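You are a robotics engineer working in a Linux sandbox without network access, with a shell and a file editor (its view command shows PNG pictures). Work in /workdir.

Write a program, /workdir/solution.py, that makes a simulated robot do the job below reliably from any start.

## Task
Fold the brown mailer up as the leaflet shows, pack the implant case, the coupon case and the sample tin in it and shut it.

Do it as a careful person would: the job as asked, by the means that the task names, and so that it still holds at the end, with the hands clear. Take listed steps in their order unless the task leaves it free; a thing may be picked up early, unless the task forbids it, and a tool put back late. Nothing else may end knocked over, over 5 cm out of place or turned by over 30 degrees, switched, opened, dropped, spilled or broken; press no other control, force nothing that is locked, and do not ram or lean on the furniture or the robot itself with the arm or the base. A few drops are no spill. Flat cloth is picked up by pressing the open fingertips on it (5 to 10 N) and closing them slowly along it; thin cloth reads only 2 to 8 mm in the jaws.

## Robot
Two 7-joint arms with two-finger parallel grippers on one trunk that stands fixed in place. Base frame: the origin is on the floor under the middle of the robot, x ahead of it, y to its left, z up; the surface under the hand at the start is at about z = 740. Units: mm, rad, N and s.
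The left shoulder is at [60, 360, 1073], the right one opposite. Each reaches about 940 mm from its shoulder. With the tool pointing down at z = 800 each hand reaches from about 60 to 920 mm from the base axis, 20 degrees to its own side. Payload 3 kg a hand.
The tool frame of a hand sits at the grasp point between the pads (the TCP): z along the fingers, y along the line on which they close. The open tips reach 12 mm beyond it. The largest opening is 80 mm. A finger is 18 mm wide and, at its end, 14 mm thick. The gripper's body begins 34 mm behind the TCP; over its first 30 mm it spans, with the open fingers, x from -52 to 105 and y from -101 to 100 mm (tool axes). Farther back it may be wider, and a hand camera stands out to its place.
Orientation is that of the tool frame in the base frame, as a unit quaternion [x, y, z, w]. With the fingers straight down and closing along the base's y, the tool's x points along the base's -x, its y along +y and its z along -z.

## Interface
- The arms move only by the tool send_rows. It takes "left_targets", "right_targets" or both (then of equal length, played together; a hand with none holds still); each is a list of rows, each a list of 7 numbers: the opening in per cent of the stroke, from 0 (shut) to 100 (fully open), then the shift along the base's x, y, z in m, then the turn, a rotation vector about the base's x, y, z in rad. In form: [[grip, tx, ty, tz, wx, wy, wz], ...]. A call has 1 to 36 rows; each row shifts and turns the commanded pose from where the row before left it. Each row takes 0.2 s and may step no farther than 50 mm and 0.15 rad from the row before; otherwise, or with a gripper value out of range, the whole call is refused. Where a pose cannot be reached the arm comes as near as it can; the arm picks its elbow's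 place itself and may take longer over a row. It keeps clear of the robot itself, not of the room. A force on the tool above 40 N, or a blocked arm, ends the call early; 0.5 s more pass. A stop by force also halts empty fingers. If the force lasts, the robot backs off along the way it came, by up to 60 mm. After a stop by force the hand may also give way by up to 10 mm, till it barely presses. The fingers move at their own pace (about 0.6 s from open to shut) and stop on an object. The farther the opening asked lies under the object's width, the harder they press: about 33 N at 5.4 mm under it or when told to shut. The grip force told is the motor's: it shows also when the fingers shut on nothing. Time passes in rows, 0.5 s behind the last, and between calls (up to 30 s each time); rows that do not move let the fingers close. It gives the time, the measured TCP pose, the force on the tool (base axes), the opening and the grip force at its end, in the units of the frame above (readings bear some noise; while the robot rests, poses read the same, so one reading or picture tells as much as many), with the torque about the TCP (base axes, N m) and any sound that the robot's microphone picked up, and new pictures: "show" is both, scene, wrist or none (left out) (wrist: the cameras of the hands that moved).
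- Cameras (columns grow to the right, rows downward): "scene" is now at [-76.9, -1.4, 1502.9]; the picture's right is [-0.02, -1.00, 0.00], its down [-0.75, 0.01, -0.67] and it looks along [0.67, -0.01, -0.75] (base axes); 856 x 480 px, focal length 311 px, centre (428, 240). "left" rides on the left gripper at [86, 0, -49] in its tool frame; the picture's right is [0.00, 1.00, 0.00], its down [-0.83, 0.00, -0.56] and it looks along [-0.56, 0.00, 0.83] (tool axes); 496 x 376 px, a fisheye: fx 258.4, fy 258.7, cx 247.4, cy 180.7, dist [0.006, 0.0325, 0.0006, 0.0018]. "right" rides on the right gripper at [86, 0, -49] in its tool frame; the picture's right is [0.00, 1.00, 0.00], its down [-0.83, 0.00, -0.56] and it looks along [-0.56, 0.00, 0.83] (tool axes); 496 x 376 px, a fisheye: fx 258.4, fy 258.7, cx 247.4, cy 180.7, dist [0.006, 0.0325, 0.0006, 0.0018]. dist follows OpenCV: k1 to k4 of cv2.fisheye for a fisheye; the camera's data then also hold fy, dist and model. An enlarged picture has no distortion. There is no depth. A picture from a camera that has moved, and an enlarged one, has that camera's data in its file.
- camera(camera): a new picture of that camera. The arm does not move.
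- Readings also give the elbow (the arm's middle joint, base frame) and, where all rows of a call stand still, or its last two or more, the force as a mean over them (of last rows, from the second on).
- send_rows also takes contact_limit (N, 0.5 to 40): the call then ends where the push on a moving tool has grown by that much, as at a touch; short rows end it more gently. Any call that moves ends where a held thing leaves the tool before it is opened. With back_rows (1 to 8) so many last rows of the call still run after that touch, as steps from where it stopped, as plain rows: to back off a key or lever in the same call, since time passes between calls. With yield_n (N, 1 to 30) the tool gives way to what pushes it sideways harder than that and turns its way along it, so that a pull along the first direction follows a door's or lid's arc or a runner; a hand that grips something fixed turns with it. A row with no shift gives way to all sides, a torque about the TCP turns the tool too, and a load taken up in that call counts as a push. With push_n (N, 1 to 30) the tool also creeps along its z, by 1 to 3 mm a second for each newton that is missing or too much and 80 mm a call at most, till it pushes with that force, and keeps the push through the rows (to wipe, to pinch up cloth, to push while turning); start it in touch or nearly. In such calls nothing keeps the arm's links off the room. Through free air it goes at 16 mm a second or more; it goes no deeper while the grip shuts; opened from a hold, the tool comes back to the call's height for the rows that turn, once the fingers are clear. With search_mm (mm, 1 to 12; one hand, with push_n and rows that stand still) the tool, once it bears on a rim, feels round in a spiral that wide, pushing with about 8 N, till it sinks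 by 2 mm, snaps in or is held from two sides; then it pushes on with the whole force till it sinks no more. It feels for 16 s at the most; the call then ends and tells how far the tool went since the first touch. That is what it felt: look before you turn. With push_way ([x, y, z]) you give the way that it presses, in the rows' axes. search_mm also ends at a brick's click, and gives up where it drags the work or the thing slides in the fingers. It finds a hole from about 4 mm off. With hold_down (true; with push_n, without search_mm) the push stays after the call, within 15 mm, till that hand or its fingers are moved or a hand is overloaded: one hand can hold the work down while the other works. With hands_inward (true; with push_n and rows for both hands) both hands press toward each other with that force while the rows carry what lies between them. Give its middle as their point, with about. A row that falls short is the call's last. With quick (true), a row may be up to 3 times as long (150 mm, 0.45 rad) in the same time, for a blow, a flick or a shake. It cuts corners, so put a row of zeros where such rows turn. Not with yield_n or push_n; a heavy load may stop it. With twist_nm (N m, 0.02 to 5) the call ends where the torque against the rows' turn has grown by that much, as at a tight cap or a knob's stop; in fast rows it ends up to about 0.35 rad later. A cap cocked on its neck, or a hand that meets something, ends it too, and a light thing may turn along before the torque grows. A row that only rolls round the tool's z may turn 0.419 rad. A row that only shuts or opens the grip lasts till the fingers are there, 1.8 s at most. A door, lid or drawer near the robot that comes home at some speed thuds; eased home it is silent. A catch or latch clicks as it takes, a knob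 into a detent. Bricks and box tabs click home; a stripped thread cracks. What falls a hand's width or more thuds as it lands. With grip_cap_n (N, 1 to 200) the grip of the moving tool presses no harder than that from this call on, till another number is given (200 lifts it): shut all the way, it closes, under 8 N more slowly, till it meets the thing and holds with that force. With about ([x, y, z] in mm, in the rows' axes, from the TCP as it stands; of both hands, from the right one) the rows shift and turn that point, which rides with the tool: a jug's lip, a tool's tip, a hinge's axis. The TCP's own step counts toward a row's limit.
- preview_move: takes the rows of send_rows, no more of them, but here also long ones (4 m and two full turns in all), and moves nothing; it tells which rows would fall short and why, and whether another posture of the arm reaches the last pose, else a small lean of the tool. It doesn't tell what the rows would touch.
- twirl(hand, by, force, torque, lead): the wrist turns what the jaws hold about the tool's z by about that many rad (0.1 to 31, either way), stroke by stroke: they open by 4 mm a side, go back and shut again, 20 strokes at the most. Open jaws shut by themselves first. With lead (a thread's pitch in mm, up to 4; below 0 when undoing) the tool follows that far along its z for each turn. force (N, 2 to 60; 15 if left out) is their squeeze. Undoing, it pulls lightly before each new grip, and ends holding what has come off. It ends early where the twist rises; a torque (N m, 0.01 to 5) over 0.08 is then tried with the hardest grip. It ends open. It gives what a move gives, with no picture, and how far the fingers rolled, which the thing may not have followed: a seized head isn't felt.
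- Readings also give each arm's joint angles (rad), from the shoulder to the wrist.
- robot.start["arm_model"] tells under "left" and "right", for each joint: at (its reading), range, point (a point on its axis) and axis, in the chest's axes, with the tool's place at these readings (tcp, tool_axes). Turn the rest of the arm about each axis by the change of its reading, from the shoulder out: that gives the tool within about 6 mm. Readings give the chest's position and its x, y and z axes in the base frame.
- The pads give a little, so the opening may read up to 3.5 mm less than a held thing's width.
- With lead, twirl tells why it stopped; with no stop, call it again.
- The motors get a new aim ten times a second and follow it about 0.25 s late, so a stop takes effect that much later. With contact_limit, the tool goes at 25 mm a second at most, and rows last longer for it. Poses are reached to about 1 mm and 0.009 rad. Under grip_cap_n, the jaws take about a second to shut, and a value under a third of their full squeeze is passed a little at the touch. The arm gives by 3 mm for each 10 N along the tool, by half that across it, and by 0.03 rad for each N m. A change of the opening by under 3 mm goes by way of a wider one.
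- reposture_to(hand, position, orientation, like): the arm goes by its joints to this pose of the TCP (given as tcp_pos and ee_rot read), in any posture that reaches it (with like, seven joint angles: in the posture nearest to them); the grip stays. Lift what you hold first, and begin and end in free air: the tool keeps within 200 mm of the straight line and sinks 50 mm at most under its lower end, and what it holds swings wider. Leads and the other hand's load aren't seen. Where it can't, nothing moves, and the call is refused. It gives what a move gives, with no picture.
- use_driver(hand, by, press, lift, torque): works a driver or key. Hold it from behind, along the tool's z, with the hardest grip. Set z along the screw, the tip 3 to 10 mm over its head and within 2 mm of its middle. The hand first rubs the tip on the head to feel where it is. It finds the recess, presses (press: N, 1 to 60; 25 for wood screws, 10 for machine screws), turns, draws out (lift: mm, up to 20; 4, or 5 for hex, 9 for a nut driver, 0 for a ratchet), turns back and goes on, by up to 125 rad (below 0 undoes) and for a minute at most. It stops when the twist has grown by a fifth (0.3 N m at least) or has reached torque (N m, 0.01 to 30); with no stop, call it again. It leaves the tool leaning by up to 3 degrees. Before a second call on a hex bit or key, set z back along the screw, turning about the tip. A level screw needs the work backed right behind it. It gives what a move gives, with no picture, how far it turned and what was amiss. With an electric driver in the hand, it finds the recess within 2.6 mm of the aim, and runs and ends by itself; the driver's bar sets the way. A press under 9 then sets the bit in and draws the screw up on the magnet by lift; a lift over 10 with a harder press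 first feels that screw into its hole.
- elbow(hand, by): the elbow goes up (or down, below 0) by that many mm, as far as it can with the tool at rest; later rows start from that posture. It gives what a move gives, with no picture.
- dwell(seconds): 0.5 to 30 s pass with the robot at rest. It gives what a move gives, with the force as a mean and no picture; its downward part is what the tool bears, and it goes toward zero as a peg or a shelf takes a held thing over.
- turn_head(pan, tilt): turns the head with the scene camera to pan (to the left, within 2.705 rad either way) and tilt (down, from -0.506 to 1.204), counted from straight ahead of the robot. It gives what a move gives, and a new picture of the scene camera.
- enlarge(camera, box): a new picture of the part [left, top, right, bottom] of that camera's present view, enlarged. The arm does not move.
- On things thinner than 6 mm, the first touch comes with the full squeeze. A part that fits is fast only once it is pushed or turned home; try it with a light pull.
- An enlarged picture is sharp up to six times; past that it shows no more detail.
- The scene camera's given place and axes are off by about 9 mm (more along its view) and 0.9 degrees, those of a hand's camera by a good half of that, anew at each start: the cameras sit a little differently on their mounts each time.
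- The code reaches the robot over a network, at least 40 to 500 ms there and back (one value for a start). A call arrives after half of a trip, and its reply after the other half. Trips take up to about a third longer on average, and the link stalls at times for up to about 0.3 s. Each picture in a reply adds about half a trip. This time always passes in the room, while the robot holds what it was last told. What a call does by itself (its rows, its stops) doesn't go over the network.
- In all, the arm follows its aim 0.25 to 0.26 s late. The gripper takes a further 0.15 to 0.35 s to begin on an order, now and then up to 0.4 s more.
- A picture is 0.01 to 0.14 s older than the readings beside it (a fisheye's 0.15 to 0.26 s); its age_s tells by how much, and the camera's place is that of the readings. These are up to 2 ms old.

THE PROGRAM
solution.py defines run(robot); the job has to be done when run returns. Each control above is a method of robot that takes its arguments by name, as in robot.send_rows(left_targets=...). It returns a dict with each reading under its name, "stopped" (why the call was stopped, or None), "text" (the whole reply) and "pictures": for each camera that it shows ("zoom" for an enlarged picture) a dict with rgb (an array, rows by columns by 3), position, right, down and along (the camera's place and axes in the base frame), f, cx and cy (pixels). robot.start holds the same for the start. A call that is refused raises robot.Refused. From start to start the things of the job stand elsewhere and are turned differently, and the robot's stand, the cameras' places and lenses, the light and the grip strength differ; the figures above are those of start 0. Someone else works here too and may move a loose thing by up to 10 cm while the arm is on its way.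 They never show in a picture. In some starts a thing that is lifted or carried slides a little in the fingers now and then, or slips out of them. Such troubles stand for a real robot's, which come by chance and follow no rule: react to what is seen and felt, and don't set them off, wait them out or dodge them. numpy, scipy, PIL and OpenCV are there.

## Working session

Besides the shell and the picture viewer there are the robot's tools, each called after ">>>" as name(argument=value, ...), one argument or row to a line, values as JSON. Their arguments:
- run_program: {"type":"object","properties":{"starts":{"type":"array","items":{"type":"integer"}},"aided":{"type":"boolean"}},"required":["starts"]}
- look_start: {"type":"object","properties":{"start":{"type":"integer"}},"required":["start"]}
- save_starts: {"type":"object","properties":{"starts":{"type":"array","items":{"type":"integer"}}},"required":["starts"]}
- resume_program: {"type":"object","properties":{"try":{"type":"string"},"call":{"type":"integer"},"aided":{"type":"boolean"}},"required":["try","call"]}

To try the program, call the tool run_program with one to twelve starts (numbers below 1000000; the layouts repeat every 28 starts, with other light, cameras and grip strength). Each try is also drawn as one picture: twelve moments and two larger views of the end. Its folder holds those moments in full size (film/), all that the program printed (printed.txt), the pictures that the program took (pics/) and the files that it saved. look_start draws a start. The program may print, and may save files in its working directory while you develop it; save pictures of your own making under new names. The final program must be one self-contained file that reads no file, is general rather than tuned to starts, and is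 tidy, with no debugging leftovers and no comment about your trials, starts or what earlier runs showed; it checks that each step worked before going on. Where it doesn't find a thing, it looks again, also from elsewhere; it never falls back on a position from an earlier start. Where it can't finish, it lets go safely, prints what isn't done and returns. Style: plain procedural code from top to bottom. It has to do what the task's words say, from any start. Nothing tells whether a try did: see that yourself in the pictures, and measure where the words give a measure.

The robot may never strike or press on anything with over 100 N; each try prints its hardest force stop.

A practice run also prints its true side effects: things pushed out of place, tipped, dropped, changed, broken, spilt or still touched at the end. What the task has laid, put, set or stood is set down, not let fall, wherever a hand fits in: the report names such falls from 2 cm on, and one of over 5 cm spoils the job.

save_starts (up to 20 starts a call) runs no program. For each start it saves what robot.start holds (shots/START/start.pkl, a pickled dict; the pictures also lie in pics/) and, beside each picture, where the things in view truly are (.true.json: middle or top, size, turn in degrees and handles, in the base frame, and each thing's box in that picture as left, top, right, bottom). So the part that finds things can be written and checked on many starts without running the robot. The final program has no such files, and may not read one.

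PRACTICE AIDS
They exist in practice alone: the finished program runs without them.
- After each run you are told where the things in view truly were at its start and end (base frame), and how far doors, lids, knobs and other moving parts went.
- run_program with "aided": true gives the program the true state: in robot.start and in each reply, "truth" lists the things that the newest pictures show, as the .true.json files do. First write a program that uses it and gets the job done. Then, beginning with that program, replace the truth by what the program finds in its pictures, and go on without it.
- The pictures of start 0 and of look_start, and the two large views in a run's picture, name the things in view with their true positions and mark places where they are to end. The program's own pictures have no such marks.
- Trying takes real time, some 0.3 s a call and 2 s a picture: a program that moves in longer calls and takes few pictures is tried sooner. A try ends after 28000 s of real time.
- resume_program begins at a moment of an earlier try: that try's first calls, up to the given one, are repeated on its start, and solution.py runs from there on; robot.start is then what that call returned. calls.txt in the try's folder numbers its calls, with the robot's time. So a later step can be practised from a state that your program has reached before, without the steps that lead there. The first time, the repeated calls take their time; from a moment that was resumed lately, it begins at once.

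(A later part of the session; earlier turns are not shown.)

```bash
cd /workdir && wc -l src/*.py && cat mk && cat src/a_base.py
```

```text
  488 src/a_base.py
  282 src/b_vision.py
  290 src/c_items.py
  602 src/d_steps.py
   63 src/e_run.py
   87 src/hook.py
   19 src/t1.py
 1831 total
#!/bin/sh
cd /workdir; A="$*" python3 - < mk.py
"""Fold the brown mailer, pack the two cases and the tin in it, and shut it.

Lengths are in mm and angles in degrees. The box frame stands on the table under the middle of
the mailer's base: u to the right, v toward the lid, z up. A fold angle is 0 where the card is flat.
A pose of a hand is (position, rotation, opening in mm or None, longest step per row).
"""
import re

import cv2
import numpy as np
from scipy.optimize import least_squares
from scipy.spatial.transform import Rotation as Rot

TABLE = 740.0           # height of the table top
TIP = 12.3              # from the TCP to the fingertips
TRAVEL = 240.0          # height over the table at which a hand changes its posture
LOWEST = 28.0           # height of the fingertips when the gripper's body is just over the mailer's walls
SIDE = {'left': -1, 'right': 1}
OTHER = {'left': 'right', 'right': 'left'}
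DOWN = Rot.from_quat([0, 1, 0, 0])
ITEMS = {'implant case': (82, 54, 18), 'coupon case': (66, 44, 17), 'sample tin': (52, 52, 18)}

S = {}                  # the robot, its last readings and what has been measured of the room
BOX = {}                # the mailer: x, y, yaw and the fold angle of each panel


class Trouble(Exception):
    """A step did not come out as it should."""


def require(condition, complaint):
    if not condition:
        raise Trouble(complaint)


def vec(*values):
    return np.array(values, float)


def cos(angle):
    return np.cos(np.radians(angle))


def sin(angle):
    return np.sin(np.radians(angle))


def spin(axis, angle):
    return Rot.from_euler(axis, angle, degrees=True)


def rodrigues(axis, radians):
    x, y, z = axis
    cross = np.array([[0, -z, y], [z, 0, -x], [-y, x, 0]])
    return np.eye(3) + np.sin(radians) * cross + (1 - np.cos(radians)) * cross @ cross


# ---------------------------------------------------------------- the mailer's shape

def rectangle(u0, u1, v0, v1):
    return [(u0, v0), (u1, v0), (u1, v1), (u0, v1)]


def cut_panels():
    """Each panel of the flat blank: its parent, a point and the axis of its crease, its outline."""
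    tuck = [(76.7, 220), (76.7, 262), (74, 272), (67, 279.3), (57, 282)]
    ear = [(90, 54), (137.4, 54), (137.4, 103), (113, 117), (90, 118)]
    wing = [(82, 122), (100, 125), (116, 133), (131, 146), (142.3, 163), (142.3, 192), (82, 212.5)]
    inner = [(169.3, -48.3), (236, -45.5), (236, 45.5), (169.3, 48.3)]
    panels = {'base': (None, None, None, rectangle(-93.5, 93.5, -51.5, 51.5)),
              'front': ('base', (0, -51.5), (-1, 0), rectangle(-90, 90, -120.5, -51.5)),
              'back': ('base', (0, 51.5), (1, 0), rectangle(-90, 90, 51.5, 120.5)),
              'lid': ('back', (0, 120.5), (1, 0), rectangle(-82, 82, 120.5, 220)),
              'tuck': ('lid', (0, 220), (1, 0), tuck + [(-u, v) for u, v in tuck[::-1]])}
    for side, s in SIDE.items():
        for name, parent, crease, outline in (
                ('front ear', 'front', 90, [(u, -v) for u, v in ear]),
                ('back ear', 'back', 90, ear),
                ('wing', 'lid', 82, wing),
                ('wall', 'base', 93.5, rectangle(93.5, 162.5, -52.5, 52.5)),
                ('strip', side + ' wall', 162.5, rectangle(162.5, 169.3, -50, 50)),
                ('inner wall', side + ' strip', 169.3, inner)):
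            panels[f'{side} {name}'] = parent, (s * crease, 0), (0, -s), [(s * u, v) for u, v in outline]
    return panels


PANELS = cut_panels()
FOLDS = list(PANELS)[1:]


def frames(angles):
    """For each panel, the rotation and shift that take it from the flat blank to its folded place."""
    out = {'base': (np.eye(3), np.zeros(3))}
    for name in FOLDS:
        parent, point, axis, _ = PANELS[name]
        fold, point = rodrigues((*axis, 0), np.radians(angles.get(name, 0))), vec(*point, 1.5)
        rotation, shift = out[parent]
        out[name] = rotation @ fold, shift + rotation @ (point - fold @ point)
    return out


def on_panel(name, u, v, angles, depth=1.5):
    """Where a point of the flat blank lies in the box frame; depth 0 is the card's outer face."""
    rotation, shift = frames(angles)[name]
    return rotation @ vec(u, v, depth) + shift


def heading():
    return spin('z', BOX['yaw'])


def world(u, v, z):
    return vec(BOX['x'], BOX['y'], TABLE) + heading().apply([u, v, z])


def in_box(point):
    return heading().inv().apply(point - world(0, 0, 0))


# ---------------------------------------------------------------- the arms' postures

def read_arm_models(start):
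    chest, origin = np.array(start['chest axes']).T, vec(*start['chest position'])
    S['arm'] = {}
    for hand in SIDE:
        model = start['arm_model'][hand]
        axes = np.array(model['axis']) @ chest.T
        S['arm'][hand] = {'at': vec(*model['at']), 'range': np.array(model['range']),
                          'points': np.array(model['point']) @ chest.T + origin,
                          'axes': axes / np.linalg.norm(axes, axis=1)[:, None],
                          'tcp': chest @ model['tcp'] + origin,
                          'tool': chest @ np.array(model['tool_axes']).T}


def forward(hand, joints):
    """The joints' points and axes and the tool's place and axes at these joint angles."""
    arm = S['arm'][hand]
    rotation, shift, points, axes = np.eye(3), np.zeros(3), [], []
    for point, axis, change in zip(arm['points'], arm['axes'], joints - arm['at']):
        points.append(rotation @ point + shift)
        axes.append(rotation @ axis)
        turn = rodrigues(axis, change)
        rotation, shift = rotation @ turn, shift + rotation @ (point - turn @ point)
    return np.array(points), np.array(axes), rotation @ arm['tcp'] + shift, rotation @ arm['tool']


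def inverse(hand, position, rotation, joints, swivel=None):
    """Joint angles for a pose, or None: with the elbow swung outward by swivel, else the nearest ones."""
    low, high = S['arm'][hand]['range'].T
    for _ in range(40):
        points, axes, tcp, tool_axes = forward(hand, joints)
        error = np.r_[(position - tcp) / 300, Rot.from_matrix(rotation.as_matrix() @ tool_axes.T).as_rotvec()]
        jacobian = np.vstack([np.cross(axes, tcp - points).T / 300, axes.T])
        if swivel is not None:
            line = (points[4] - points[0]) / np.linalg.norm(points[4] - points[0])
            level = np.cross([0, 0, 1], line) / np.hypot(*line[:2])
            elbow = points[3] - points[0]
            out, up = -SIDE[hand] * level, np.cross(line, level)
            a, b = elbow @ out, elbow @ up
            swing = np.cross(axes[:3], elbow) @ (b * out - a * up) / (a * a + b * b)
            error = np.r_[error, np.radians(swivel) - np.arctan2(a, b)]
            jacobian = np.vstack([jacobian, np.r_[swing, 0, 0, 0, 0]])
        if np.abs(error).max() < 2e-3:
            return joints
        change = jacobian.T @ np.linalg.solve(jacobian @ jacobian.T + 1e-3 * np.eye(len(error)), error)
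        joints = np.clip(joints + change / max(1, 4 * np.abs(change).max()), low, high)
    return None


def arm_links(hand, joints):
    """The arm from the shoulder to the gripper as rods (end, end, radius); the third is the wrist's side plate."""
    points, axes, tcp, tool_axes = forward(hand, joints)
    back, inward, halfway = -tool_axes[:, 2], SIDE[hand] * axes[5], (points[3] + points[4]) / 2
    return [(points[1], points[3], 65), (points[3], points[4], 58), (halfway + 35 * inward, points[4] + 80 * inward, 52),
            (points[4], tcp + 207 * back, 56), (tcp + 250 * back, tcp + 135 * back, 50)]


def room_between(hand, joints):
    """How far an arm in this posture stays from the other arm."""
    mine, others = (np.array([[*point, radius] for a, b, radius in links for point in np.linspace(a, b, 8)])
                    for links in (arm_links(hand, joints), arm_links(OTHER[hand], vec(*reading(OTHER[hand], 'joint angles')))))
    return (np.linalg.norm(mine[:, None, :3] - others[:, :3], axis=2) - mine[:, 3:] - others[:, 3]).min()


def strain(hand, joints):
    """How near a posture is to the joints' ends, to a straight wrist and to the other arm."""
    if joints is None:
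        return 2
    low, high = S['arm'][hand]['range'].T
    cramp = np.maximum(0, 0.6 - np.minimum(joints - low, high - joints))
    return 4 * cramp @ cramp + 2 * max(0, 0.3 - joints[5]) + max(0, 60 - room_between(hand, joints)) / 40


def postures(hand, position, rotation, later):
    """Postures that reach a pose; first those with the least strain there and in the poses that come later."""
    found = []
    for swivel in range(-20, 60, 10):
        for tilt, roll in ((0.3, -2.4), (0.3, -0.8), (0.3, 0.8), (-0.4, -2), (-0.4, 0.4)):
            q = inverse(hand, position, rotation, vec(0.2, tilt, 0.7 * tilt, 2.0, 0, 1.0, roll), swivel)
            if q is None or any(np.abs(q - known).max() < 0.1 for _, known in found):
                continue
            chain = [q]
            for p in later:
                chain.append(None if chain[-1] is None else inverse(hand, *p[:2], chain[-1]))
            cost = ((swivel - 25) / 60) ** 2 + 0.05 * (q[0] ** 2 + q[2] ** 2 + q[4] ** 2)
            found.append((cost + max(strain(hand, joints) for joints in chain), q))
    return [q for _, q in sorted(found, key=lambda entry: entry[0])]


# ---------------------------------------------------------------- moving the hands

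def call(control, **arguments):
    reply = getattr(S['robot'], control)(**arguments)
    if 'left_tcp_pos' in reply:
        S['reply'] = reply
        S['clicks'] += 'click' in reply['text']
    return reply


def reading(hand, name):
    return S['reply'][f'{hand}_{name}']


def measured(hand):
    return vec(*reading(hand, 'tcp_pos')), Rot.from_quat(reading(hand, 'ee_rot'))


def force(hand):
    return heading().inv().apply(reading(hand, 'contact_force'))


def width(hand):
    return reading(hand, 'grip_width')


def tip_height(hand):
    position, rotation = measured(hand)
    return position[2] + rotation.apply([0, 0, TIP])[2] - TABLE


def take_aim_from_readings(hand):
    """The commanded pose is the measured one less what the arm gives under its load."""
    position, rotation = measured(hand)
    load, axis = vec(*reading(hand, 'contact_force')), rotation.apply([0, 0, 1])
    if np.linalg.norm(load) >= 2:
        position = position - 0.15 * (load + axis * (load @ axis))
    S['aim'][hand] = position, rotation


def pose(position, rotation, opening=None):
    return position, rotation, opening, 45


def here(hand, opening=None):
    return pose(*S['aim'][hand], opening)


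def paced(step, *poses):
    return [(*p[:3], step) for p in poses]


def opened(p, opening):
    return p[0], p[1], opening, p[3]


def shifted(p, u=0, v=0, z=0):
    return (p[0] + heading().apply([u, v, z]), *p[1:])


def drawn_back(p, distance):
    return (p[0] - p[1].apply([0, 0, distance]), *p[1:])


def swung(p, point, axis, angle):
    """The pose turned about an axis through a point, both in the box frame."""
    turn, centre = Rot.from_rotvec(np.radians(angle) * heading().apply(axis)), world(*point)
    return (centre + turn.apply(p[0] - centre), turn * p[1], *p[2:])


def tool(camera=-90, lean_u=0, lean_v=0):
    """Fingers down, the hand camera toward an azimuth of the box frame, the wrist leaning along u and v."""
    return heading() * spin('x', -lean_v) * spin('y', lean_u) * spin('z', camera - 180) * DOWN


def side_tool(hand, lean_out=0, lean_v=0):
    """Fingers down and closing along v, the camera on the hand's own side."""
    return tool(0 if hand == 'right' else 180, SIDE[hand] * lean_out, lean_v)


def tips_at(point, rotation, opening=None):
    """The pose that puts the middle between the fingertips at a point of the box frame."""
    return pose(world(*point) - rotation.apply([0, 0, TIP]), rotation, opening)


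def pad_at(point, rotation, toward, depth, opening=80):
    """The pose in which the finger on the side `toward` touches a point, depth from its tip."""
    side = np.sign(rotation.apply([0, 1, 0]) @ heading().apply([*toward, 0]))
    return pose(world(*point) - rotation.apply([0, side * opening / 2, TIP - depth]), rotation, opening)


def clearance(p):
    """How high over the table the gripper's body stays in a pose."""
    corners = [(x, y, -34) for x in (-25, 25) for y in (-101, 101)] + [(105, -21, -35), (105, 21, -35)]
    return (p[0] + p[1].apply(corners))[:, 2].min() - TABLE


def cut_into_rows(hand, poses):
    """Poses that lie one row apart. After a mishap a hand goes slowly wherever it could meet the mailer."""
    rows, (position, rotation) = [], S['aim'][hand]
    for goal, goal_rotation, opening, step in poses:
        if S['failures'] and goal[2] < TABLE + TRAVEL - 20:
            step = min(step, 8)
        turn = (goal_rotation * rotation.inv()).as_rotvec()
        count = int(max(np.linalg.norm(goal - position) / step, np.linalg.norm(turn) / 0.14) * 0.999) + 1
        for share in np.arange(1, count + 1) / count:
            rows.append((position + (goal - position) * share, Rot.from_rotvec(turn * share) * rotation, opening, step))
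        position, rotation = goal, goal_rotation
    return rows


def send(paths, count, options):
    """Send the first rows of each hand's path in one call."""
    targets = {}
    for hand, path in paths.items():
        rows = targets[hand + '_targets'] = []
        for position, rotation, opening, _ in (path + path[-1:] * count)[:count]:
            if opening is not None:
                S['opening'][hand] = float(np.clip(opening, 0, 80))
            last, last_rotation = S['aim'][hand]
            rows.append([S['opening'][hand] / 0.8, *((position - last) / 1000).tolist(),
                         *(rotation * last_rotation.inv()).as_rotvec().tolist()])
            S['aim'][hand] = position, rotation
    reply = call('send_rows', **targets, **options)
    for hand in paths:
        astray = np.linalg.norm(measured(hand)[0] - S['aim'][hand][0]) > 12
        if reply['stopped'] or 'push_n' in options or 'out of reach' in reply['text'] or astray:
            take_aim_from_readings(hand)
    return reply


def play(paths, **options):
    """Take one hand or both through their poses. Returns the last reply.

    The move goes on after a jolt to a hand that only holds, and after card has sprung out of the fingers.
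    """
    hitches = 0
    while True:
        paths = {hand: cut_into_rows(hand, poses) for hand, poses in paths.items()}
        total = max(map(len, paths.values()))
        done = min(36, total)
        reply = send(paths, done, options)
        stop = reply['stopped'] or ''
        jolted = [hand for hand in SIDE if hand not in paths and S['holds'][hand] and f'({hand} hand)' in stop]
        if hitches < 2 and (jolted or 'left the tool' in stop and not S['carrying']):
            for hand in jolted:
                take_aim_from_readings(hand)
                if S['press'][hand]:
                    hold_down(hand, S['press'][hand])
            row = re.search(r'in row (\d+)', stop)
            hitches, done = hitches + 1, int(row.group(1)) - 1 if row else done
        elif stop and 'contact_limit' in options:
            return reply
        elif stop:
            S['holds'] = {hand: hold and 'slack' for hand, hold in S['holds'].items()}
            raise Trouble(f'a move was stopped ({stop})')
        elif 'out of reach' in reply['text']:
            short = re.findall(r'row (\d+): [^;]*; short by ([\d.]+) mm and ([\d.]+) rad', reply['text'])
            require(short and all(float(mm) < 7 and float(rad) < 0.06 for _, mm, rad in short), 'a pose was out of reach')
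            done = min(int(row) for row, _, _ in short)
        if done >= total:
            return reply
        paths = {hand: path[min(done, len(path) - 1):] for hand, path in paths.items()}


def move(hand, poses, **options):
    return play({hand: poses}, **options)


def grip(hand, opening, rows=4):
    return move(hand, [here(hand, opening)] * rows)


def lifted(hand, height):
    """The path straight up to a height of the TCP over the table."""
    return paced(30, shifted(here(hand), z=max(0, TABLE + height - S['aim'][hand][0][2])))


def try_move(hand, poses):
    try:
        move(hand, poses)
    except Trouble:
        return False
    return True


def rise(hand):
    """Go up to the height for travelling. A cramped arm raises its elbow, and then slants ahead."""
    for slant in (0, 0, 60, 80):
        (x, y, z), rotation = S['aim'][hand]
        if z > TABLE + TRAVEL - 15:
            return
        heights = min(z + slant / 4, TABLE + TRAVEL), TABLE + TRAVEL
        if not try_move(hand, paced(30, *(pose(vec(x + slant, y, height), rotation) for height in heights))):
            raise_elbow(hand, 100)


def raise_elbow(hand, by):
    try:
        call('elbow', hand=hand, by=by)
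    except S['robot'].Refused:
        pass
    take_aim_from_readings(hand)


def travel(hand, goal, aside=0, later=()):
    """Rise, go to a place over a pose in a posture that also suits the later poses, and return the path down.

    The place lies by aside toward the hand's own side, and farther if the other arm is in the way.
    """
    if S['holds'][hand]:
        let_go(hand)
    rise(hand)
    x, y, z = goal[0]
    for offset in (aside, aside + 70):
        position, rotation = vec(x, y - SIDE[hand] * offset, max(z, TABLE + TRAVEL)), goal[1]
        for like in [{'like': q.tolist()} for q in postures(hand, position, rotation, [goal, *later])[:3]] + [{}]:
            try:
                call('reposture_to', hand=hand, position=position.tolist(), orientation=rotation.as_quat().tolist(), **like)
            except S['robot'].Refused:
                continue
            if np.linalg.norm(measured(hand)[0] - position) < 8:
                S['aim'][hand] = position, rotation
                return [here(hand, goal[2])] * 2 + paced(35, goal)
            take_aim_from_readings(hand)
    raise Trouble(f'the {hand} hand found no way to its place')


def push_down(hand, newtons, **options):
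    for _ in range(4):
        move(hand, [here(hand)] * 5, push_n=newtons, push_way=[0, 0, -1], **options)
        if force(hand)[2] > 0.6 * newtons:
            return
    raise Trouble(f'the {hand} hand found nothing to press on')


def hold_down(hand, newtons, touching=False):
    if not touching:
        push_down(hand, 3)
    push_down(hand, newtons, hold_down=True)
    S['press'][hand] = newtons


def ease(hand, newtons=1):
    S['press'][hand] = 0
    move(hand, [here(hand)] * 4, push_n=newtons, push_way=[0, 0, -1])


def let_go(hand):
    """End a press or a pinch without dragging what the fingers touch."""
    S['holds'][hand], S['press'][hand] = None, 0
    if force(hand)[2] > 4:
        ease(hand)
    if width(hand) > 1.5 and reading(hand, 'finger_force') > 5:
        grip(hand, width(hand) + 25)
    if tip_height(hand) < 110:
        try_move(hand, [shifted(here(hand), z=z) for z in (1.5, 4.5, 12.5)])


def rest(hand):
    """Put a hand where it hides nothing on the table."""
    place = vec(430, -SIDE[hand] * 400, TABLE + TRAVEL + 20)
    if np.linalg.norm(measured(hand)[0] - place) > 8:
        let_go(hand)
        travel(hand, pose(place, DOWN))


def rest_both(keep=()):
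    """Take the free hand away first and then the one that holds, unless its hold is one to keep."""
    first, second = sorted(SIDE, key=lambda name: S['holds'][name] is not None)
    try:
        rest(first)
    except Trouble:
        rest(second)
        rest(first)
    if S['holds'][second] not in keep:
        rest(second)
```

```bash
cd /workdir && cat src/d_steps.py
```

```text
# ---------------------------------------------------------------- the flat blank

def measure_room():
    rest_both()
    pan, tilt = ((0, 0.9), (0.3, 0.75), (-0.3, 0.75))[S['failures']]
    find_blank(take('scene', call('turn_head', pan=pan, tilt=tilt)))
    S['scene'] = take('scene', call('turn_head', pan=0, tilt=0.9))
    pictures = calibrate()
    S['edge'] = find_edge([pictures[0], pictures[2]])
    survey()
    for name in ITEMS:
        if name not in S['items']:
            locate(name)


def box_place():
    return vec(BOX['x'], BOX['y'], BOX['yaw'])


def edge_place():
    """Where the blank lies with its front wall partly over the table's edge."""
    return vec(S['edge'] + 75, np.interp(S['edge'], (280, 400), (-10, 50)), -90)


def work_place():
    """Where both hands reach the mailer well."""
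    return vec(max(490, S['edge'] + 90), 0, -90)


def ground_needed(*places):
    """The ground that the card and the fingers beside it cover on the way through these places."""
    flat = card_points({'x': 0, 'y': 0, 'yaw': 0})[::3]
    flat = np.vstack([flat, block((-170, 170), (-95, 95), (0,)), block((-270, 270), (-10, 10), (0,)),
                      block((-200, 200), range(-100, 181, 40), (0,))])
    return np.vstack([spin('z', yaw).apply(flat) + (x, y, 0) for start, end in zip(places, places[1:])
                      for x, y, yaw in np.linspace(start, end, 12)])


def corner_finger(hand, place, way, gap, height):
    """The shut fingers in the corner between an ear and a side wall of a blank at this place."""
    s, turn = SIDE[hand], spin('z', place[2])
    point = vec(*place[:2], TABLE + TIP + height) + turn.apply([s * (146.4 + gap), -s * way * (66.5 + gap), 0])
    return pose(point, turn * spin('z', -90 - 90 * s) * DOWN, 0)


def push_blank(goal):
    """Push the blank along the table with a fingertip in two opposite corners, until one catches or rides up."""
    place, way = box_place(), 1 if BOX['yaw'] > goal[2] else -1
    heights = dict.fromkeys(SIDE, 1.6)

    def skim(places, gap):
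        reply = play({hand: paced(4, *(corner_finger(hand, p, way, gap, heights[hand]) for p in places)) for hand in SIDE},
                     contact_limit=15)
        for hand in SIDE:
            heights[hand] += 0.5 * (1.3 - tip_height(hand))
        return not reply['stopped'] and not any(force(hand)[2] > 2.5 and tip_height(hand) > 2.2 for hand in SIDE)

    play({hand: travel(hand, corner_finger(hand, place, way, 8, 9)) for hand in SIDE})
    gripping = all(skim([place], gap) for gap in (8, 8, 8, 2, 2))
    for _ in range(4):
        error = goal - box_place()
        if not gripping or np.all(np.abs(error) < (4, 12, 2.5)):
            break
        count = int(max(np.linalg.norm(error[:2]) / 4, abs(error[2]) / 1.5)) + 1
        for steps in np.array_split(np.full((count, 3), error / count), (count + 11) // 12):
            gripping = skim(place + steps.cumsum(0), 2)
            moved = steps.sum(0) * (1 if gripping else 0.5)
            place = place + moved
            BOX.update(zip(('x', 'y', 'yaw'), box_place() + moved))
            if not gripping:
                break
        else:
            look()
    play({hand: [shifted(here(hand), s * gap, -s * way * gap, z) for gap, z in ((0, 3), (1, 7), (2, 12))]
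          for hand, s in SIDE.items()})
    cramped = 'left' if way < 0 else 'right'
    try_move(cramped, paced(20, shifted(here(cramped), v=90, z=18)))


def slide_to_edge():
    for _ in range(6):
        rest_both()
        look()
        if np.all(np.abs(edge_place() - box_place()) < (7, 25, 4)):
            return
        make_room(ground_needed(box_place(), edge_place(), work_place()))
        push_blank(edge_place())
    raise Trouble("the blank is not at the table's edge")


def start_back_wall():
    """Tip the blank over the table's edge, get a finger under its far end and bend the back crease."""
    if BOX['back'] + BOX['lid'] > 12:
        return
    slide_to_edge()
    u, brink = -25, in_box(vec(S['edge'], BOX['y'], TABLE))[1]
    lever = brink + 111

    def presser(lean, tilt, above=0):
        point = (u, brink - lever * cos(tilt), 3 + above - lever * sin(tilt))
        return opened(pad_at(point, tool(0, 0, -lean), (0, -1), 0, 108), 80)

    def lifter(point, lean, depth):
        return pad_at(point, tool(180, 0, lean), (0, 1), depth)

    play({'left': travel('left', lifter((u, 290, 12), 12, 0)), 'right': travel('right', presser(16, 0, 7))})
    move('right', [presser(16, tilt) for tilt in (-4, 0, 3, 6, 9, 12, 14)])
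    move('left', paced(2.5, lifter((u, 273, 12), 12, 0)))
    move('right', [presser(*step) for step in ((12, 13), (8, 10), (5, 7), (2, 3), (0, 0), (-1.5, -3))])
    hold_down('right', 20, touching=True)
    S['holds']['right'] = 'front edge'
    radius, first = np.hypot(225.7, 30.1), np.degrees(np.arctan2(30.1, 225.7))

    def rim(angle, extra=0):
        reach = radius - min(4, (angle - first) / 4) + extra
        return vec(u, 51.5 + reach * cos(angle), 1.5 + reach * sin(angle))

    move('left', [lifter(rim(angle), 12, 20) for angle in np.arange(first + 2, 30, 2.5)]
         + [lifter(rim(angle), 12 * (65 - angle) / 35, 20) for angle in range(30, 66, 5)])
    move('left', paced(15, lifter(rim(45) + (0, 8, 0), 0, 20), lifter(rim(30) + (0, 12, 10), 0, 0),
                       lifter(rim(30) + (0, 12, 80), 0, 0)))
    rest('left')
    look({'back': 16, 'lid': 4})
    require(BOX['back'] + BOX['lid'] > 12, 'the back wall has not begun to rise')


# ---------------------------------------------------------------- the front and back walls

def pin_flap(hand, u, newtons, lean):
    """Hold the mailer down by the side flap that lies flat under this hand."""
    if S['holds'][hand] != ('flap', u):
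        spot = tips_at((SIDE[hand] * u, 0, 8), side_tool(hand, lean), 60)
        move(hand, travel(hand, shifted(spot, z=22)) + paced(10, spot))
        hold_down(hand, newtons)
        S['holds'][hand] = ('flap', u)
        rest(OTHER[hand])
        look()


def fold_front_wall():
    """Raise the front wall by its overhanging edge and press it far enough over to make it stand."""
    pin_flap('right', 154, 25, 22)

    def pad(angle, radius, depth, off=0):
        point = vec(48, -51.5 - radius * cos(angle) - off * sin(angle), 1.5 + radius * sin(angle) - off * cos(angle))
        return pad_at(point, tool(180, np.interp(angle, (6, 48), (-6, -14)), -22), (0, -1), depth)

    move('left', travel('left', shifted(pad(0, 83, 22), z=30), 110) + paced(8, pad(0, 81, 22), pad(0, 71, 22)))
    move('left', [pad(angle, 71 - min(3, angle / 12), 22) for angle in range(3, 43, 3)])
    move('left', [pad(angle, 69, 20) for angle in range(48, 111, 6)] + [pad(angle, 54, 0, 1.5) for angle in range(114, 145, 6)])
    for angle in range(148, 171, 2):
        move('left', [pad(angle, 54, 0, 1.5)] * 2)
        pressed = np.linalg.norm(force('left')) > 18.5
        if pressed:
            break
    clear = shifted(pad(85, 54, 0, 1.5), z=22)
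    move('left', [pad(back, 54, 0, 1.5) for back in range(angle - 10, 80, -10)] + paced(25, clear, shifted(clear, u=-110, z=30)))
    rest('left')
    look({'front': 86})
    require(pressed and BOX['front'] > 70, 'the front wall does not stand')


def raise_back_wall():
    """Swing the back wall and the lid up by the tuck flap's edge, until a hand can get astride the lid."""
    def pad(angle, radius):
        point = (15, 51.5 + radius * cos(angle), 1.5 + radius * sin(angle))
        return pad_at(point, tool(180, -5, 12 * min(1, (90 - angle) / 40)), (0, 1), np.interp(angle, (50, 100), (24, 34)))

    pin_flap('right', 154, 25, 22)
    for top in (102, 116, 126):
        _, v, z = on_panel('tuck', 0, 282, BOX) - (0, 51.5, 1.5)
        first, radius = np.degrees(np.arctan2(z, v)), np.hypot(v, z)
        move('left', travel('left', pad(first, radius + 14), 40))
        move('left', [pad(first, radius + 8), pad(first, radius + 3)]
             + [pad(angle, radius + 0.5 - min(3, (angle - first) / 5)) for angle in np.arange(first + 3, top + 1, 4)])
        move('left', [pad(angle, 229) for angle in range(top - 6, 44, -7)] + [pad(44, 245)])
        rest('left')
        look({'back': BOX['back'] + 15, 'lid': BOX['lid'] + 3})
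        if clearance(lid_corner(BOX['back'], BOX['lid'])) > 14:
            return
    raise Trouble('the back wall has not risen')


def astride(angles, point, azimuth, flip, opening=None):
    """A hand in the lid's plane, its fingertips at a point of the flat blank, its wrist toward an azimuth."""
    rotation, shift = frames(angles)['lid']
    along, closing = -vec(cos(azimuth), sin(azimuth), 0), vec(0, 0, flip)
    axes = Rot.from_matrix(rotation @ np.c_[np.cross(closing, along), closing, along])
    return tips_at(rotation @ point + shift, heading() * axes, opening)


def lid_corner(back, lid, along=0):
    """A hand astride the lid's left corner, so many mm along from the wing toward the tuck flap."""
    return astride({'back': back, 'lid': lid}, vec(-75.6 + along * sin(140), 197.1 - along * cos(140), 1.5), 140, -1)


def pinch_lid(along=0):
    corner = lid_corner(BOX['back'], BOX['lid'], along)
    require(clearance(corner) > 5 and BOX['back'] + BOX['lid'] < 105, 'the lid is not where a hand can take it')
    move('left', travel('left', opened(drawn_back(corner, 110), 80)) + paced(20, corner))
    grip('left', 0, 5)
    require(1.5 < width('left') < 5, 'the lid is not in the fingers')


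def release_lid():
    grip('left', 48)
    move('left', paced(20, drawn_back(here('left'), 100)))


def fold_back_wall():
    """Fold the back wall well over, with the lid bent away from it so that its weight is off the wall."""
    pin_flap('right', 154, 25, 22)
    pinch_lid()
    stops = np.array([(BOX['back'], BOX['lid']), (58, -26), (75, -48), (110, -80),
                      (135, -100), (144, -106), (87, -60)])
    for start, end in zip(stops, stops[1:]):
        count = int(np.abs(end - start).max() / 3.5) + 3
        move('left', [lid_corner(*angles) for angles in np.linspace(start, end, count)[1:]])
    release_lid()
    rest('left')
    look({'back': 60, 'lid': -50})
    require(BOX['back'] > 50 and BOX['lid'] < -38, 'the back wall does not stand')


def over_front(hand, u, outer, inner, height=38, opening=None):
    """The jaws across the front wall, with the pads at these two values of v."""
    return tips_at((SIDE[hand] * u, (outer + inner) / 2, height), side_tool(hand), inner - outer if opening is None else opening)


def pinch_front(hand, u=62):
    """Hold the mailer by its front wall. On the way down the palm rights a mailer that has tipped backward."""
    if S['holds'][hand] != ('front', u):
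        high, middle, low = (over_front(hand, u, -80, -8, height) for height in (110, 55, LOWEST))
        move(hand, travel(hand, high) + paced(20, middle) + paced(7, low))
        move(hand, [over_front(hand, u, -53, -50, LOWEST, opening) for opening in (32, 32, 16, 0, 0, 0, 0)])
        require(1.5 < width(hand) < 5, 'the front wall is not in the fingers')
        S['holds'][hand] = ('front', u)


def slide_to(goal):
    pinch_front('left', 35)
    rest('right')
    BOX.update(zip(('x', 'y', 'yaw'), goal))
    move('left', paced(8, over_front('left', 35, -53, -50, LOWEST, 0)))
    rest('left')
    look()
    require(np.all(np.abs(goal - box_place()) < (15, 15, 5)), 'the mailer is not at its place')


def slide_to_work_place():
    make_room(ground_needed(box_place(), work_place()))
    slide_to(work_place())


# ---------------------------------------------------------------- the ears

def ear_fingers(hand, end, u, v, stop, height):
    """The outer finger at (u, v) sweeps an ear, while the inner one at v = stop props its wall."""
    s, angle = SIDE[hand], np.degrees(np.arcsin((v - stop) / 94))
    return tips_at((s * (u - 47 * cos(angle)), end * (v + stop) / 2, height), tool(-90 + s * end * angle), 80)


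EAR_SWEEP = [(131, 80, 48, 36), (128, 60, 48, 38), (124, 38, 48, 38), (110, 22, 48, 38), (92, 20, 46, 38), (78, 28, 44, 38)]
EAR_RETREAT = [(84, 24, 38, 40), (104, 16, 34, 44), (124, 20, 30, 50)]


def sweep_ear(hand, end, stops):
    path = [ear_fingers(hand, end, *stop) for stop in stops]
    retreat = [ear_fingers(hand, end, *stop) for stop in EAR_RETREAT]
    move(hand, travel(hand, shifted(path[0], z=80)) + paced(20, path[0]))
    move(hand, paced(6, *path[1:]))
    move(hand, paced(10, *retreat) + paced(20, shifted(retreat[-1], z=76)))


def fold_back_ear(hand):
    pin_flap(OTHER[hand], 195, 20, 6)
    sweep_ear(hand, 1, [(162, 101, 39, 50), (162, 101, 66, 34), (134, 101, 66, 34), *EAR_SWEEP, (69, 38, 44, 38)])
    rest(hand)
    look({f'{hand} back ear': 71, 'back': 56})
    require(BOX[f'{hand} back ear'] > 50, f'the {hand} back ear is not folded in')


def fold_front_ear(hand):
    """Sweep the ear in, then pinch it flat against the front wall so that it stays square."""
    pin_flap(OTHER[hand], 195, 20, 6)
    sweep_ear(hand, -1, [(131, 97, 30, 36), (131, 92, 42, 36), *EAR_SWEEP])
    move(hand, paced(20, over_front(hand, 122, -82, -28, 130), over_front(hand, 122, -82, -28)))
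    move(hand, paced(6, over_front(hand, 62, -82, -28)))
    move(hand, [over_front(hand, 62, -55 - 27 * k, -48 + 20 * k) for k in (0.8, 0.6, 0.4, 0.2, 0.1)]
         + [over_front(hand, 62, -53, -46, opening=0)] * 4)
    caught = 4.2 < width(hand) < 12
    move(hand, [over_front(hand, 62, -53.5, v) for v in (-44, -44, -40, -32, -24, -16, -8, 0, 8, 8)]
         + paced(20, over_front(hand, 62, -62, 8), over_front(hand, 62, -62, 8, 130)))
    rest(hand)
    look({f'{hand} front ear': 97})
    require(caught, f'the {hand} front ear is not folded in')


# ---------------------------------------------------------------- the side walls

def start_side_wall(hand):
    """Tilt the mailer by its front wall, get a finger under the side flap's end and swing the flap up."""
    s, holder = SIDE[hand], OTHER[hand]
    rest(hand)
    if S['holds'][holder] != ('front', 62):
        rest(holder)
        look()
    make_room([world(s * u, 0, 0) for u in range(200, 271, 10)])
    pinch_front(holder)
    held = here(holder)

    def tilted(angle):
        return swung(held, (-s * 93.5, 0, 0), (0, -s, 0), angle)

    def pad(angle, radius, opening=80):
        point = (s * (93.5 + radius * cos(angle)), 0, 1.5 + radius * sin(angle))
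        return pad_at(point, tool(-90, s * 15 * min(1, (90 - angle) / 40)), (s, 0), 22, opening)

    move(hand, travel(hand, shifted(pad(16, 165), z=110)))
    move(holder, [tilted(angle) for angle in (2, 4, 6, 8, 10)])
    move(hand, paced(20, pad(16, 165)))
    move(hand, paced(4, pad(18, 152), pad(20, 146)))
    play({hand: [pad(angle, 145) for angle in np.linspace(22, 40, 8)], holder: [tilted(angle) for angle in np.linspace(9, 0, 8)]})
    move(hand, [pad(angle, 143, opening) for angle, opening in np.linspace((44, 76), (85, 30), 10)])
    move(hand, [pad(angle, 143, 30) for angle in np.linspace(80, 36, 7)])
    rest(hand)
    look({f'{hand} wall': 35})
    require(BOX[f'{hand} wall'] > 25, f'the {hand} wall has not begun to rise')


def across_side(hand, inner, height, span, v, lean):
    """The jaws across a side wall, the inner pad at u = inner."""
    return tips_at((SIDE[hand] * (inner + span / 2), v, height), tool(-90, 0, lean), span)


def stand_side_wall(hand, v, lean):
    """Push the side flap upright with the inner finger's back."""
    def at(angle):
        return across_side(hand, 109.5 + 145 * cos(angle), 145 * sin(angle) - 16.5, 52, v, lean)

    first = BOX[f'{hand} wall'] - 8
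    later = [at(92), across_side(hand, 50, 70, 52, v, lean)]
    move(hand, travel(hand, shifted(at(first), z=75), later=later) + paced(20, at(first)))
    move(hand, [at(angle) for angle in np.linspace(first, 92, 17)])


def roll_side_wall(hand, v, lean):
    """Bend the flap over the ears, prop the wall with the outer finger and stroke the flap's end down inside."""
    def over(angle, radius):
        return across_side(hand, 104 - radius * sin(angle) + 5 * cos(angle), 70 + radius * cos(angle) + 4 * sin(angle), 52, v, lean)

    def down(angle, radius, outer=95.5):
        inner = 86.7 - radius * cos(angle) - 1.5 * sin(angle)
        return across_side(hand, inner, 70.5 - radius * sin(angle) + 1.5 * cos(angle), outer - inner, v, lean)

    move(hand, [over(angle, 55) for angle in range(5, 46, 7)] + [over(angle, 52) for angle in range(50, 91, 8)]
         + [down(angle, 35, 104) for angle in (0, 6, 11)])
    move(hand, [down(12, 35, outer) for outer in (100, 95.5, 95.5, 95.5)])
    move(hand, [down(angle, 36) for angle in range(18, 43, 8)] + [down(angle, 44) for angle in range(46, 65, 6)])
    ease(OTHER[hand], 2)


def latch_side_wall(hand, v, lean):
    """Squeeze the two layers together on the rise, then drag the inner one down till its tab clicks home."""
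    def jaws(height, span, opening=None):
        return opened(across_side(hand, 95.2 - span, height, span, v, lean), opening or span)

    S['clicks'] = 0
    for extra in (0, 2, 4, 5, 5, 5, 5, 5):
        move(hand, [jaws(z + extra, span) for z, span in ((30, 29), (30, 26), (31, 23), (32, 20), (33.5, 17), (35, 14), (36.5, 11))]
             + [jaws(z + extra, 9, 7) for z in (38, 39, 40, 40, 40)])
        for z in (34, 30, 26, 22, 19) if width(hand) < 10.5 else ():
            move(hand, [jaws(z + extra, 9, 7)] * 3)
            if S['clicks'] or force(hand)[2] > 24:
                break
        move(hand, [jaws(32 + extra, 9, 7)] * 2 + [jaws(32 + extra, 29)] * 3)
        if S['clicks']:
            break
    move(hand, lifted(hand, 110))
    return S['clicks'] > 0


def latched(hand):
    return {f'{hand} wall': 90, f'{hand} strip': 81, f'{hand} inner wall': 99, f'{hand} front ear': 90, f'{hand} back ear': 90}


def back_ear_grip(back):
    point = on_panel('right back ear', 121, 101.5, {'back': back, 'right back ear': 90})
    return pose(world(*point), tool(-90, 0, 96 - back))


def lock_left_wall():
    """The right hand holds the back wall up by its ear while the left hand rolls the left wall over."""
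    pinch_front('left')
    ear = back_ear_grip(BOX['back'])
    move('right', travel('right', opened(shifted(ear, u=6, z=75), 48)) + paced(15, shifted(ear, u=6)))
    move('right', paced(3, opened(ear, 16)) + [opened(ear, 0)] * 4)
    require(1.5 < width('right') < 5, 'the back ear is not in the fingers')
    move('right', [back_ear_grip(back) for back in np.linspace(BOX['back'], 68, 12)])
    S['holds']['right'] = 'back ear'
    rest('left')
    hold_down('right', 8, touching=True)
    look({'back': 66, 'right back ear': 89})
    stand_side_wall('left', -28, -10)
    held = here('right')
    move('right', [swung(held, (0, 51.5, 1.5), (1, 0, 0), angle) for angle in np.linspace(2, 23, 8)])
    hold_down('right', 12, touching=True)
    roll_side_wall('left', -28, -10)
    clicked = latch_side_wall('left', -31, -6)
    rest_both()
    look({**latched('left'), 'back': 88, 'right back ear': 80})
    require(clicked and BOX['left wall'] > 80, 'the left wall is not locked')


def press_top(hand, newtons, u, lean):
    spot = tips_at((SIDE[hand] * u, 0, 80), side_tool(hand, lean), 48)
    move(hand, travel(hand, shifted(spot, z=20)) + paced(10, spot))
    hold_down(hand, newtons)
    S['holds'][hand] = 'top'


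def lock_right_wall():
    press_top('left', 10, 84, 28)
    stand_side_wall('right', 0, 0)
    roll_side_wall('right', 0, 0)
    clicked = latch_side_wall('right', 0, 0)
    rest_both()
    look(latched('right'))
    require(clicked and BOX['right wall'] > 80, 'the right wall is not locked')


def seat_side_wall(hand):
    """Press the wall's top flat, which drives the tab fully into its slot."""
    press_top(hand, 20, 80, 0)
    height = tip_height(hand)
    rest(hand)
    look({f'{hand} strip': 94, f'{hand} inner wall': 85})
    require(68 < height < 74, f'the {hand} wall is not seated')


# ---------------------------------------------------------------- packing and shutting

def is_inside(place):
    return place is not None and np.all(np.abs(in_box(vec(*place[:2], 0))[:2]) < (70, 35))


def shows_inside(hand, name):
    """Look down into the mailer for a thing, on its floor or on the other things."""
    picture = hand_view(hand, travel(hand, tips_at((0, 45, 150), tool(-90))))
    rest(hand)
    return any(is_inside(find_item(picture, name, world(0, 0, 0)[:2], 130, floor)) for floor in (3, 21, 38))


def put_in(name, u):
    """Put a thing into the mailer at u, as low as the hand's body allows. The mailer makes way for the hand."""
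    if 'mailer' in hemmed_in_by(name):
        slide_to(box_place() + (0, SIDE[hand_for(name)] * 70, 0))
    hand, rotation = pick(name, ground_needed(box_place(), box_place())), tool(-90)
    carry_low(name, world(SIDE[hand] * 270, 4, 0), BOX['yaw'] + 90)
    carry(name, paced(25, tips_at((SIDE[hand] * 215, 4, 100), rotation), tips_at((u, 4, 100), rotation)))
    carry(name, paced(15, tips_at((u, 4, 52), rotation)))
    set_down(hand, tips_at((u, 4, LOWEST - 0.5), rotation), 10)
    require(shows_inside(hand, name), f'the {name} is not in the mailer')


def pack(name, u):
    rest_both()
    look()
    on_table = name in survey() and not is_inside(S['items'][name])
    if on_table or not shows_inside('left', name):
        put_in(name, u)
    S['packed'].append(name)


LID_TILT = 28           # the lid's tilt from upright at which its wings have entered the mailer
TUCK_SPAN = 45          # the opening that holds the tuck flap bent against the lid


def lid_at(elevation):
    return {'back': 87, 'lid': elevation - 87}


def beside_wing(hand, u, ahead, span=56, opening=None):
    """The jaws astride the upright lid from the side, the front pad this far ahead of the lid's middle."""
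    s = SIDE[hand]
    return astride(lid_at(90), vec(s * u, 180.5, 1.5 + ahead - span / 2), 90 - s * 75, -s, span if opening is None else opening)


def with_lid(p, angle=LID_TILT):
    """A pose that has gone along with the upright lid as it tilts forward."""
    return swung(p, on_panel('lid', 0, 120.5, lid_at(90)), (1, 0, 0), angle)


def on_right_wall(u, z):
    """The right hand nearly level, so that its fingers bear on the wall's top outside the lid's way."""
    return tips_at((u, -8, z), tool(180, 80), 48)


def stroke_wing(hand):
    """Stroke a wing forward and in, until it is a little past square."""
    later = [beside_wing(hand, 70, 26), with_lid(beside_wing(hand, 70, 26))] + [on_right_wall(88, 81)] * (hand == 'right')
    move(hand, travel(hand, beside_wing(hand, 175, -34), later=later) + paced(20, beside_wing(hand, 120, -34)))
    move(hand, [beside_wing(hand, 82 + 40 * cos(angle), 40 * sin(angle) - 14) for angle in range(-20, 91, 8)]
         + [beside_wing(hand, 78, 26)] * 2)
    require(abs(force(hand)[0]) < 8, f'the {hand} wing did not give')


def leave_wing(hand, u):
    """Draw the hand off sideways from the tilted lid."""
    move(hand, [with_lid(beside_wing(hand, u + out, 27)) for out in (0, 0, 6, 14, 28, 50, 80, 110)])


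def fold_wings():
    """Stand the lid up, pinch the right wing flat against it, and guide the left wing into the mailer.

    The left wing is bent no more than it needs, since its spring helps to keep the lid down.
    """
    require(BOX['left wing'] < 20, 'the wings are in the way of a new hold on the lid')
    rest_both()
    look({'lid': BOX['lid'], 'right wing': BOX['right wing']})
    pinch_lid(13)
    move('left', [lid_corner(*angles, 13) for angles in np.linspace((BOX['back'], BOX['lid']), (87, 3), 16)])
    BOX.update({'lid': -10, 'right wing': 30})
    S['holds']['left'] = 'lid'
    stroke_wing('right')
    move('right', [beside_wing('right', u, 26) for u in (73, 68, 63, 58)]
         + [beside_wing('right', 58, 1.5 + gap / 2, gap) for gap in (48, 36, 24, 16)] + [beside_wing('right', 58, 4.5, 6, 0)] * 4)
    require(4 < width('right') < 9, 'the right wing is not folded')
    BOX['right wing'] = 103
    S['holds'].update(left=None, right='lid')
    release_lid()
    BOX['left wing'] = 60
    stroke_wing('left')
    play({hand: [with_lid(here(hand), angle) for angle in np.linspace(3, LID_TILT, 10)] for hand in SIDE})
    leave_wing('left', 78)


def round_tuck(elevation, fold, lean, span=TUCK_SPAN):
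    """One fingertip on the bent tuck flap and the other one behind the lid."""
    depth = (TUCK_SPAN - 3) * sin(elevation - lean) / sin(fold)
    front = on_panel('tuck', -5, 220 + depth, {**lid_at(elevation), 'tuck': fold}, 0)
    return pad_at(front, tool(180, 0, -lean), (0, -1), 0, span)


def on_lid(elevation, lean):
    return pad_at(on_panel('lid', -5, 187, lid_at(elevation), 0), tool(180, 0, -lean), (0, 1), 0, TUCK_SPAN)


def bend_tuck():
    """Bend the tuck flap of the tilted lid forward and keep it between the left hand's fingers."""
    crease, wide = on_panel('lid', -5, 220, lid_at(90)), TUCK_SPAN + 12

    def behind(fold):
        point = crease + 44 * vec(0, cos(90 + fold), sin(90 + fold))
        return with_lid(tips_at(point + (0, wide / 2 + 14 * np.clip((95 - fold) / 15, 0, 1), 0), tool(180), wide))

    move('left', travel('left', drawn_back(behind(-25), 45), 90, [behind(90), on_lid(180, -4)]) + paced(20, behind(-25)))
    move('left', [behind(fold) for fold in range(-15, 100, 8)]
         + [round_tuck(90 + LID_TILT, fold, lean, wide) for fold, lean in ((104, 27), (104, 22), (102, 16))]
         + [round_tuck(90 + LID_TILT, *step) for step in ((98, 12, wide - 6), (94, 10), (92, 10), (92, 10))])


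def tuck_in():
    """The right hand goes from the wing to hold the mailer down, and the left one leads the tuck flap in."""
    bend_tuck()
    move('right', [opened(here('right'), 56)] * 2)
    leave_wing('right', 58)
    look({**lid_at(120), 'tuck': 87, 'left wing': 87})
    move('right', paced(20, on_right_wall(140, 92)) + paced(10, on_right_wall(88, 90), on_right_wall(88, 85)))
    hold_down('right', 10)
    S['holds']['right'] = 'top'
    move('left', [round_tuck(elevation, np.interp(elevation, (118, 136), (96, 118)), np.interp(elevation, (118, 150), (10, 20)))
                  for elevation in range(120, 151, 3)])
    move('left', [on_lid(elevation, min(19, 173 - elevation)) for elevation in range(153, 178, 3)])
    move('left', [on_lid(180, -4)] * 6)


def square_front_wall():
    """The tuck flap has pushed the front wall outward on its way in; push it back."""
    before = tips_at((-30, -88, 57), tool(180, 0, -20), 0)
    move('left', paced(5, shifted(here('left'), z=10)) + paced(15, shifted(before, z=45), before))
    move('left', paced(4, shifted(before, v=12)))
    move('left', [here('left')] * 25, push_n=4, push_way=heading().apply([0, 1, 0]).tolist())
    move('left', paced(8, before))


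def lid_is_down():
    """With the hands clear of it, look from the side for card where a lid that has sprung up would be."""
    rest_both()
    look({**lid_at(179), 'tuck': 87, 'left wing': 90})
    picture = hand_view('left', travel('left', tips_at((-230, 0, 105), side_tool('left', 20), 80)))
    card = brownness(picture) > 0
    rest('left')
    shut, ajar = (silhouette(card_pixels(picture, {**BOX, **lid_at(elevation)}), card.shape) for elevation in (172, 160))
    return card[(ajar > 0) & (cv2.dilate(shut, np.ones((3, 3), np.uint8)) == 0) & ~picture['hidden']].mean() < 0.25


def shut_lid():
    fold_wings()
    tuck_in()
    square_front_wall()
    require(lid_is_down(), 'the lid has sprung up')
```

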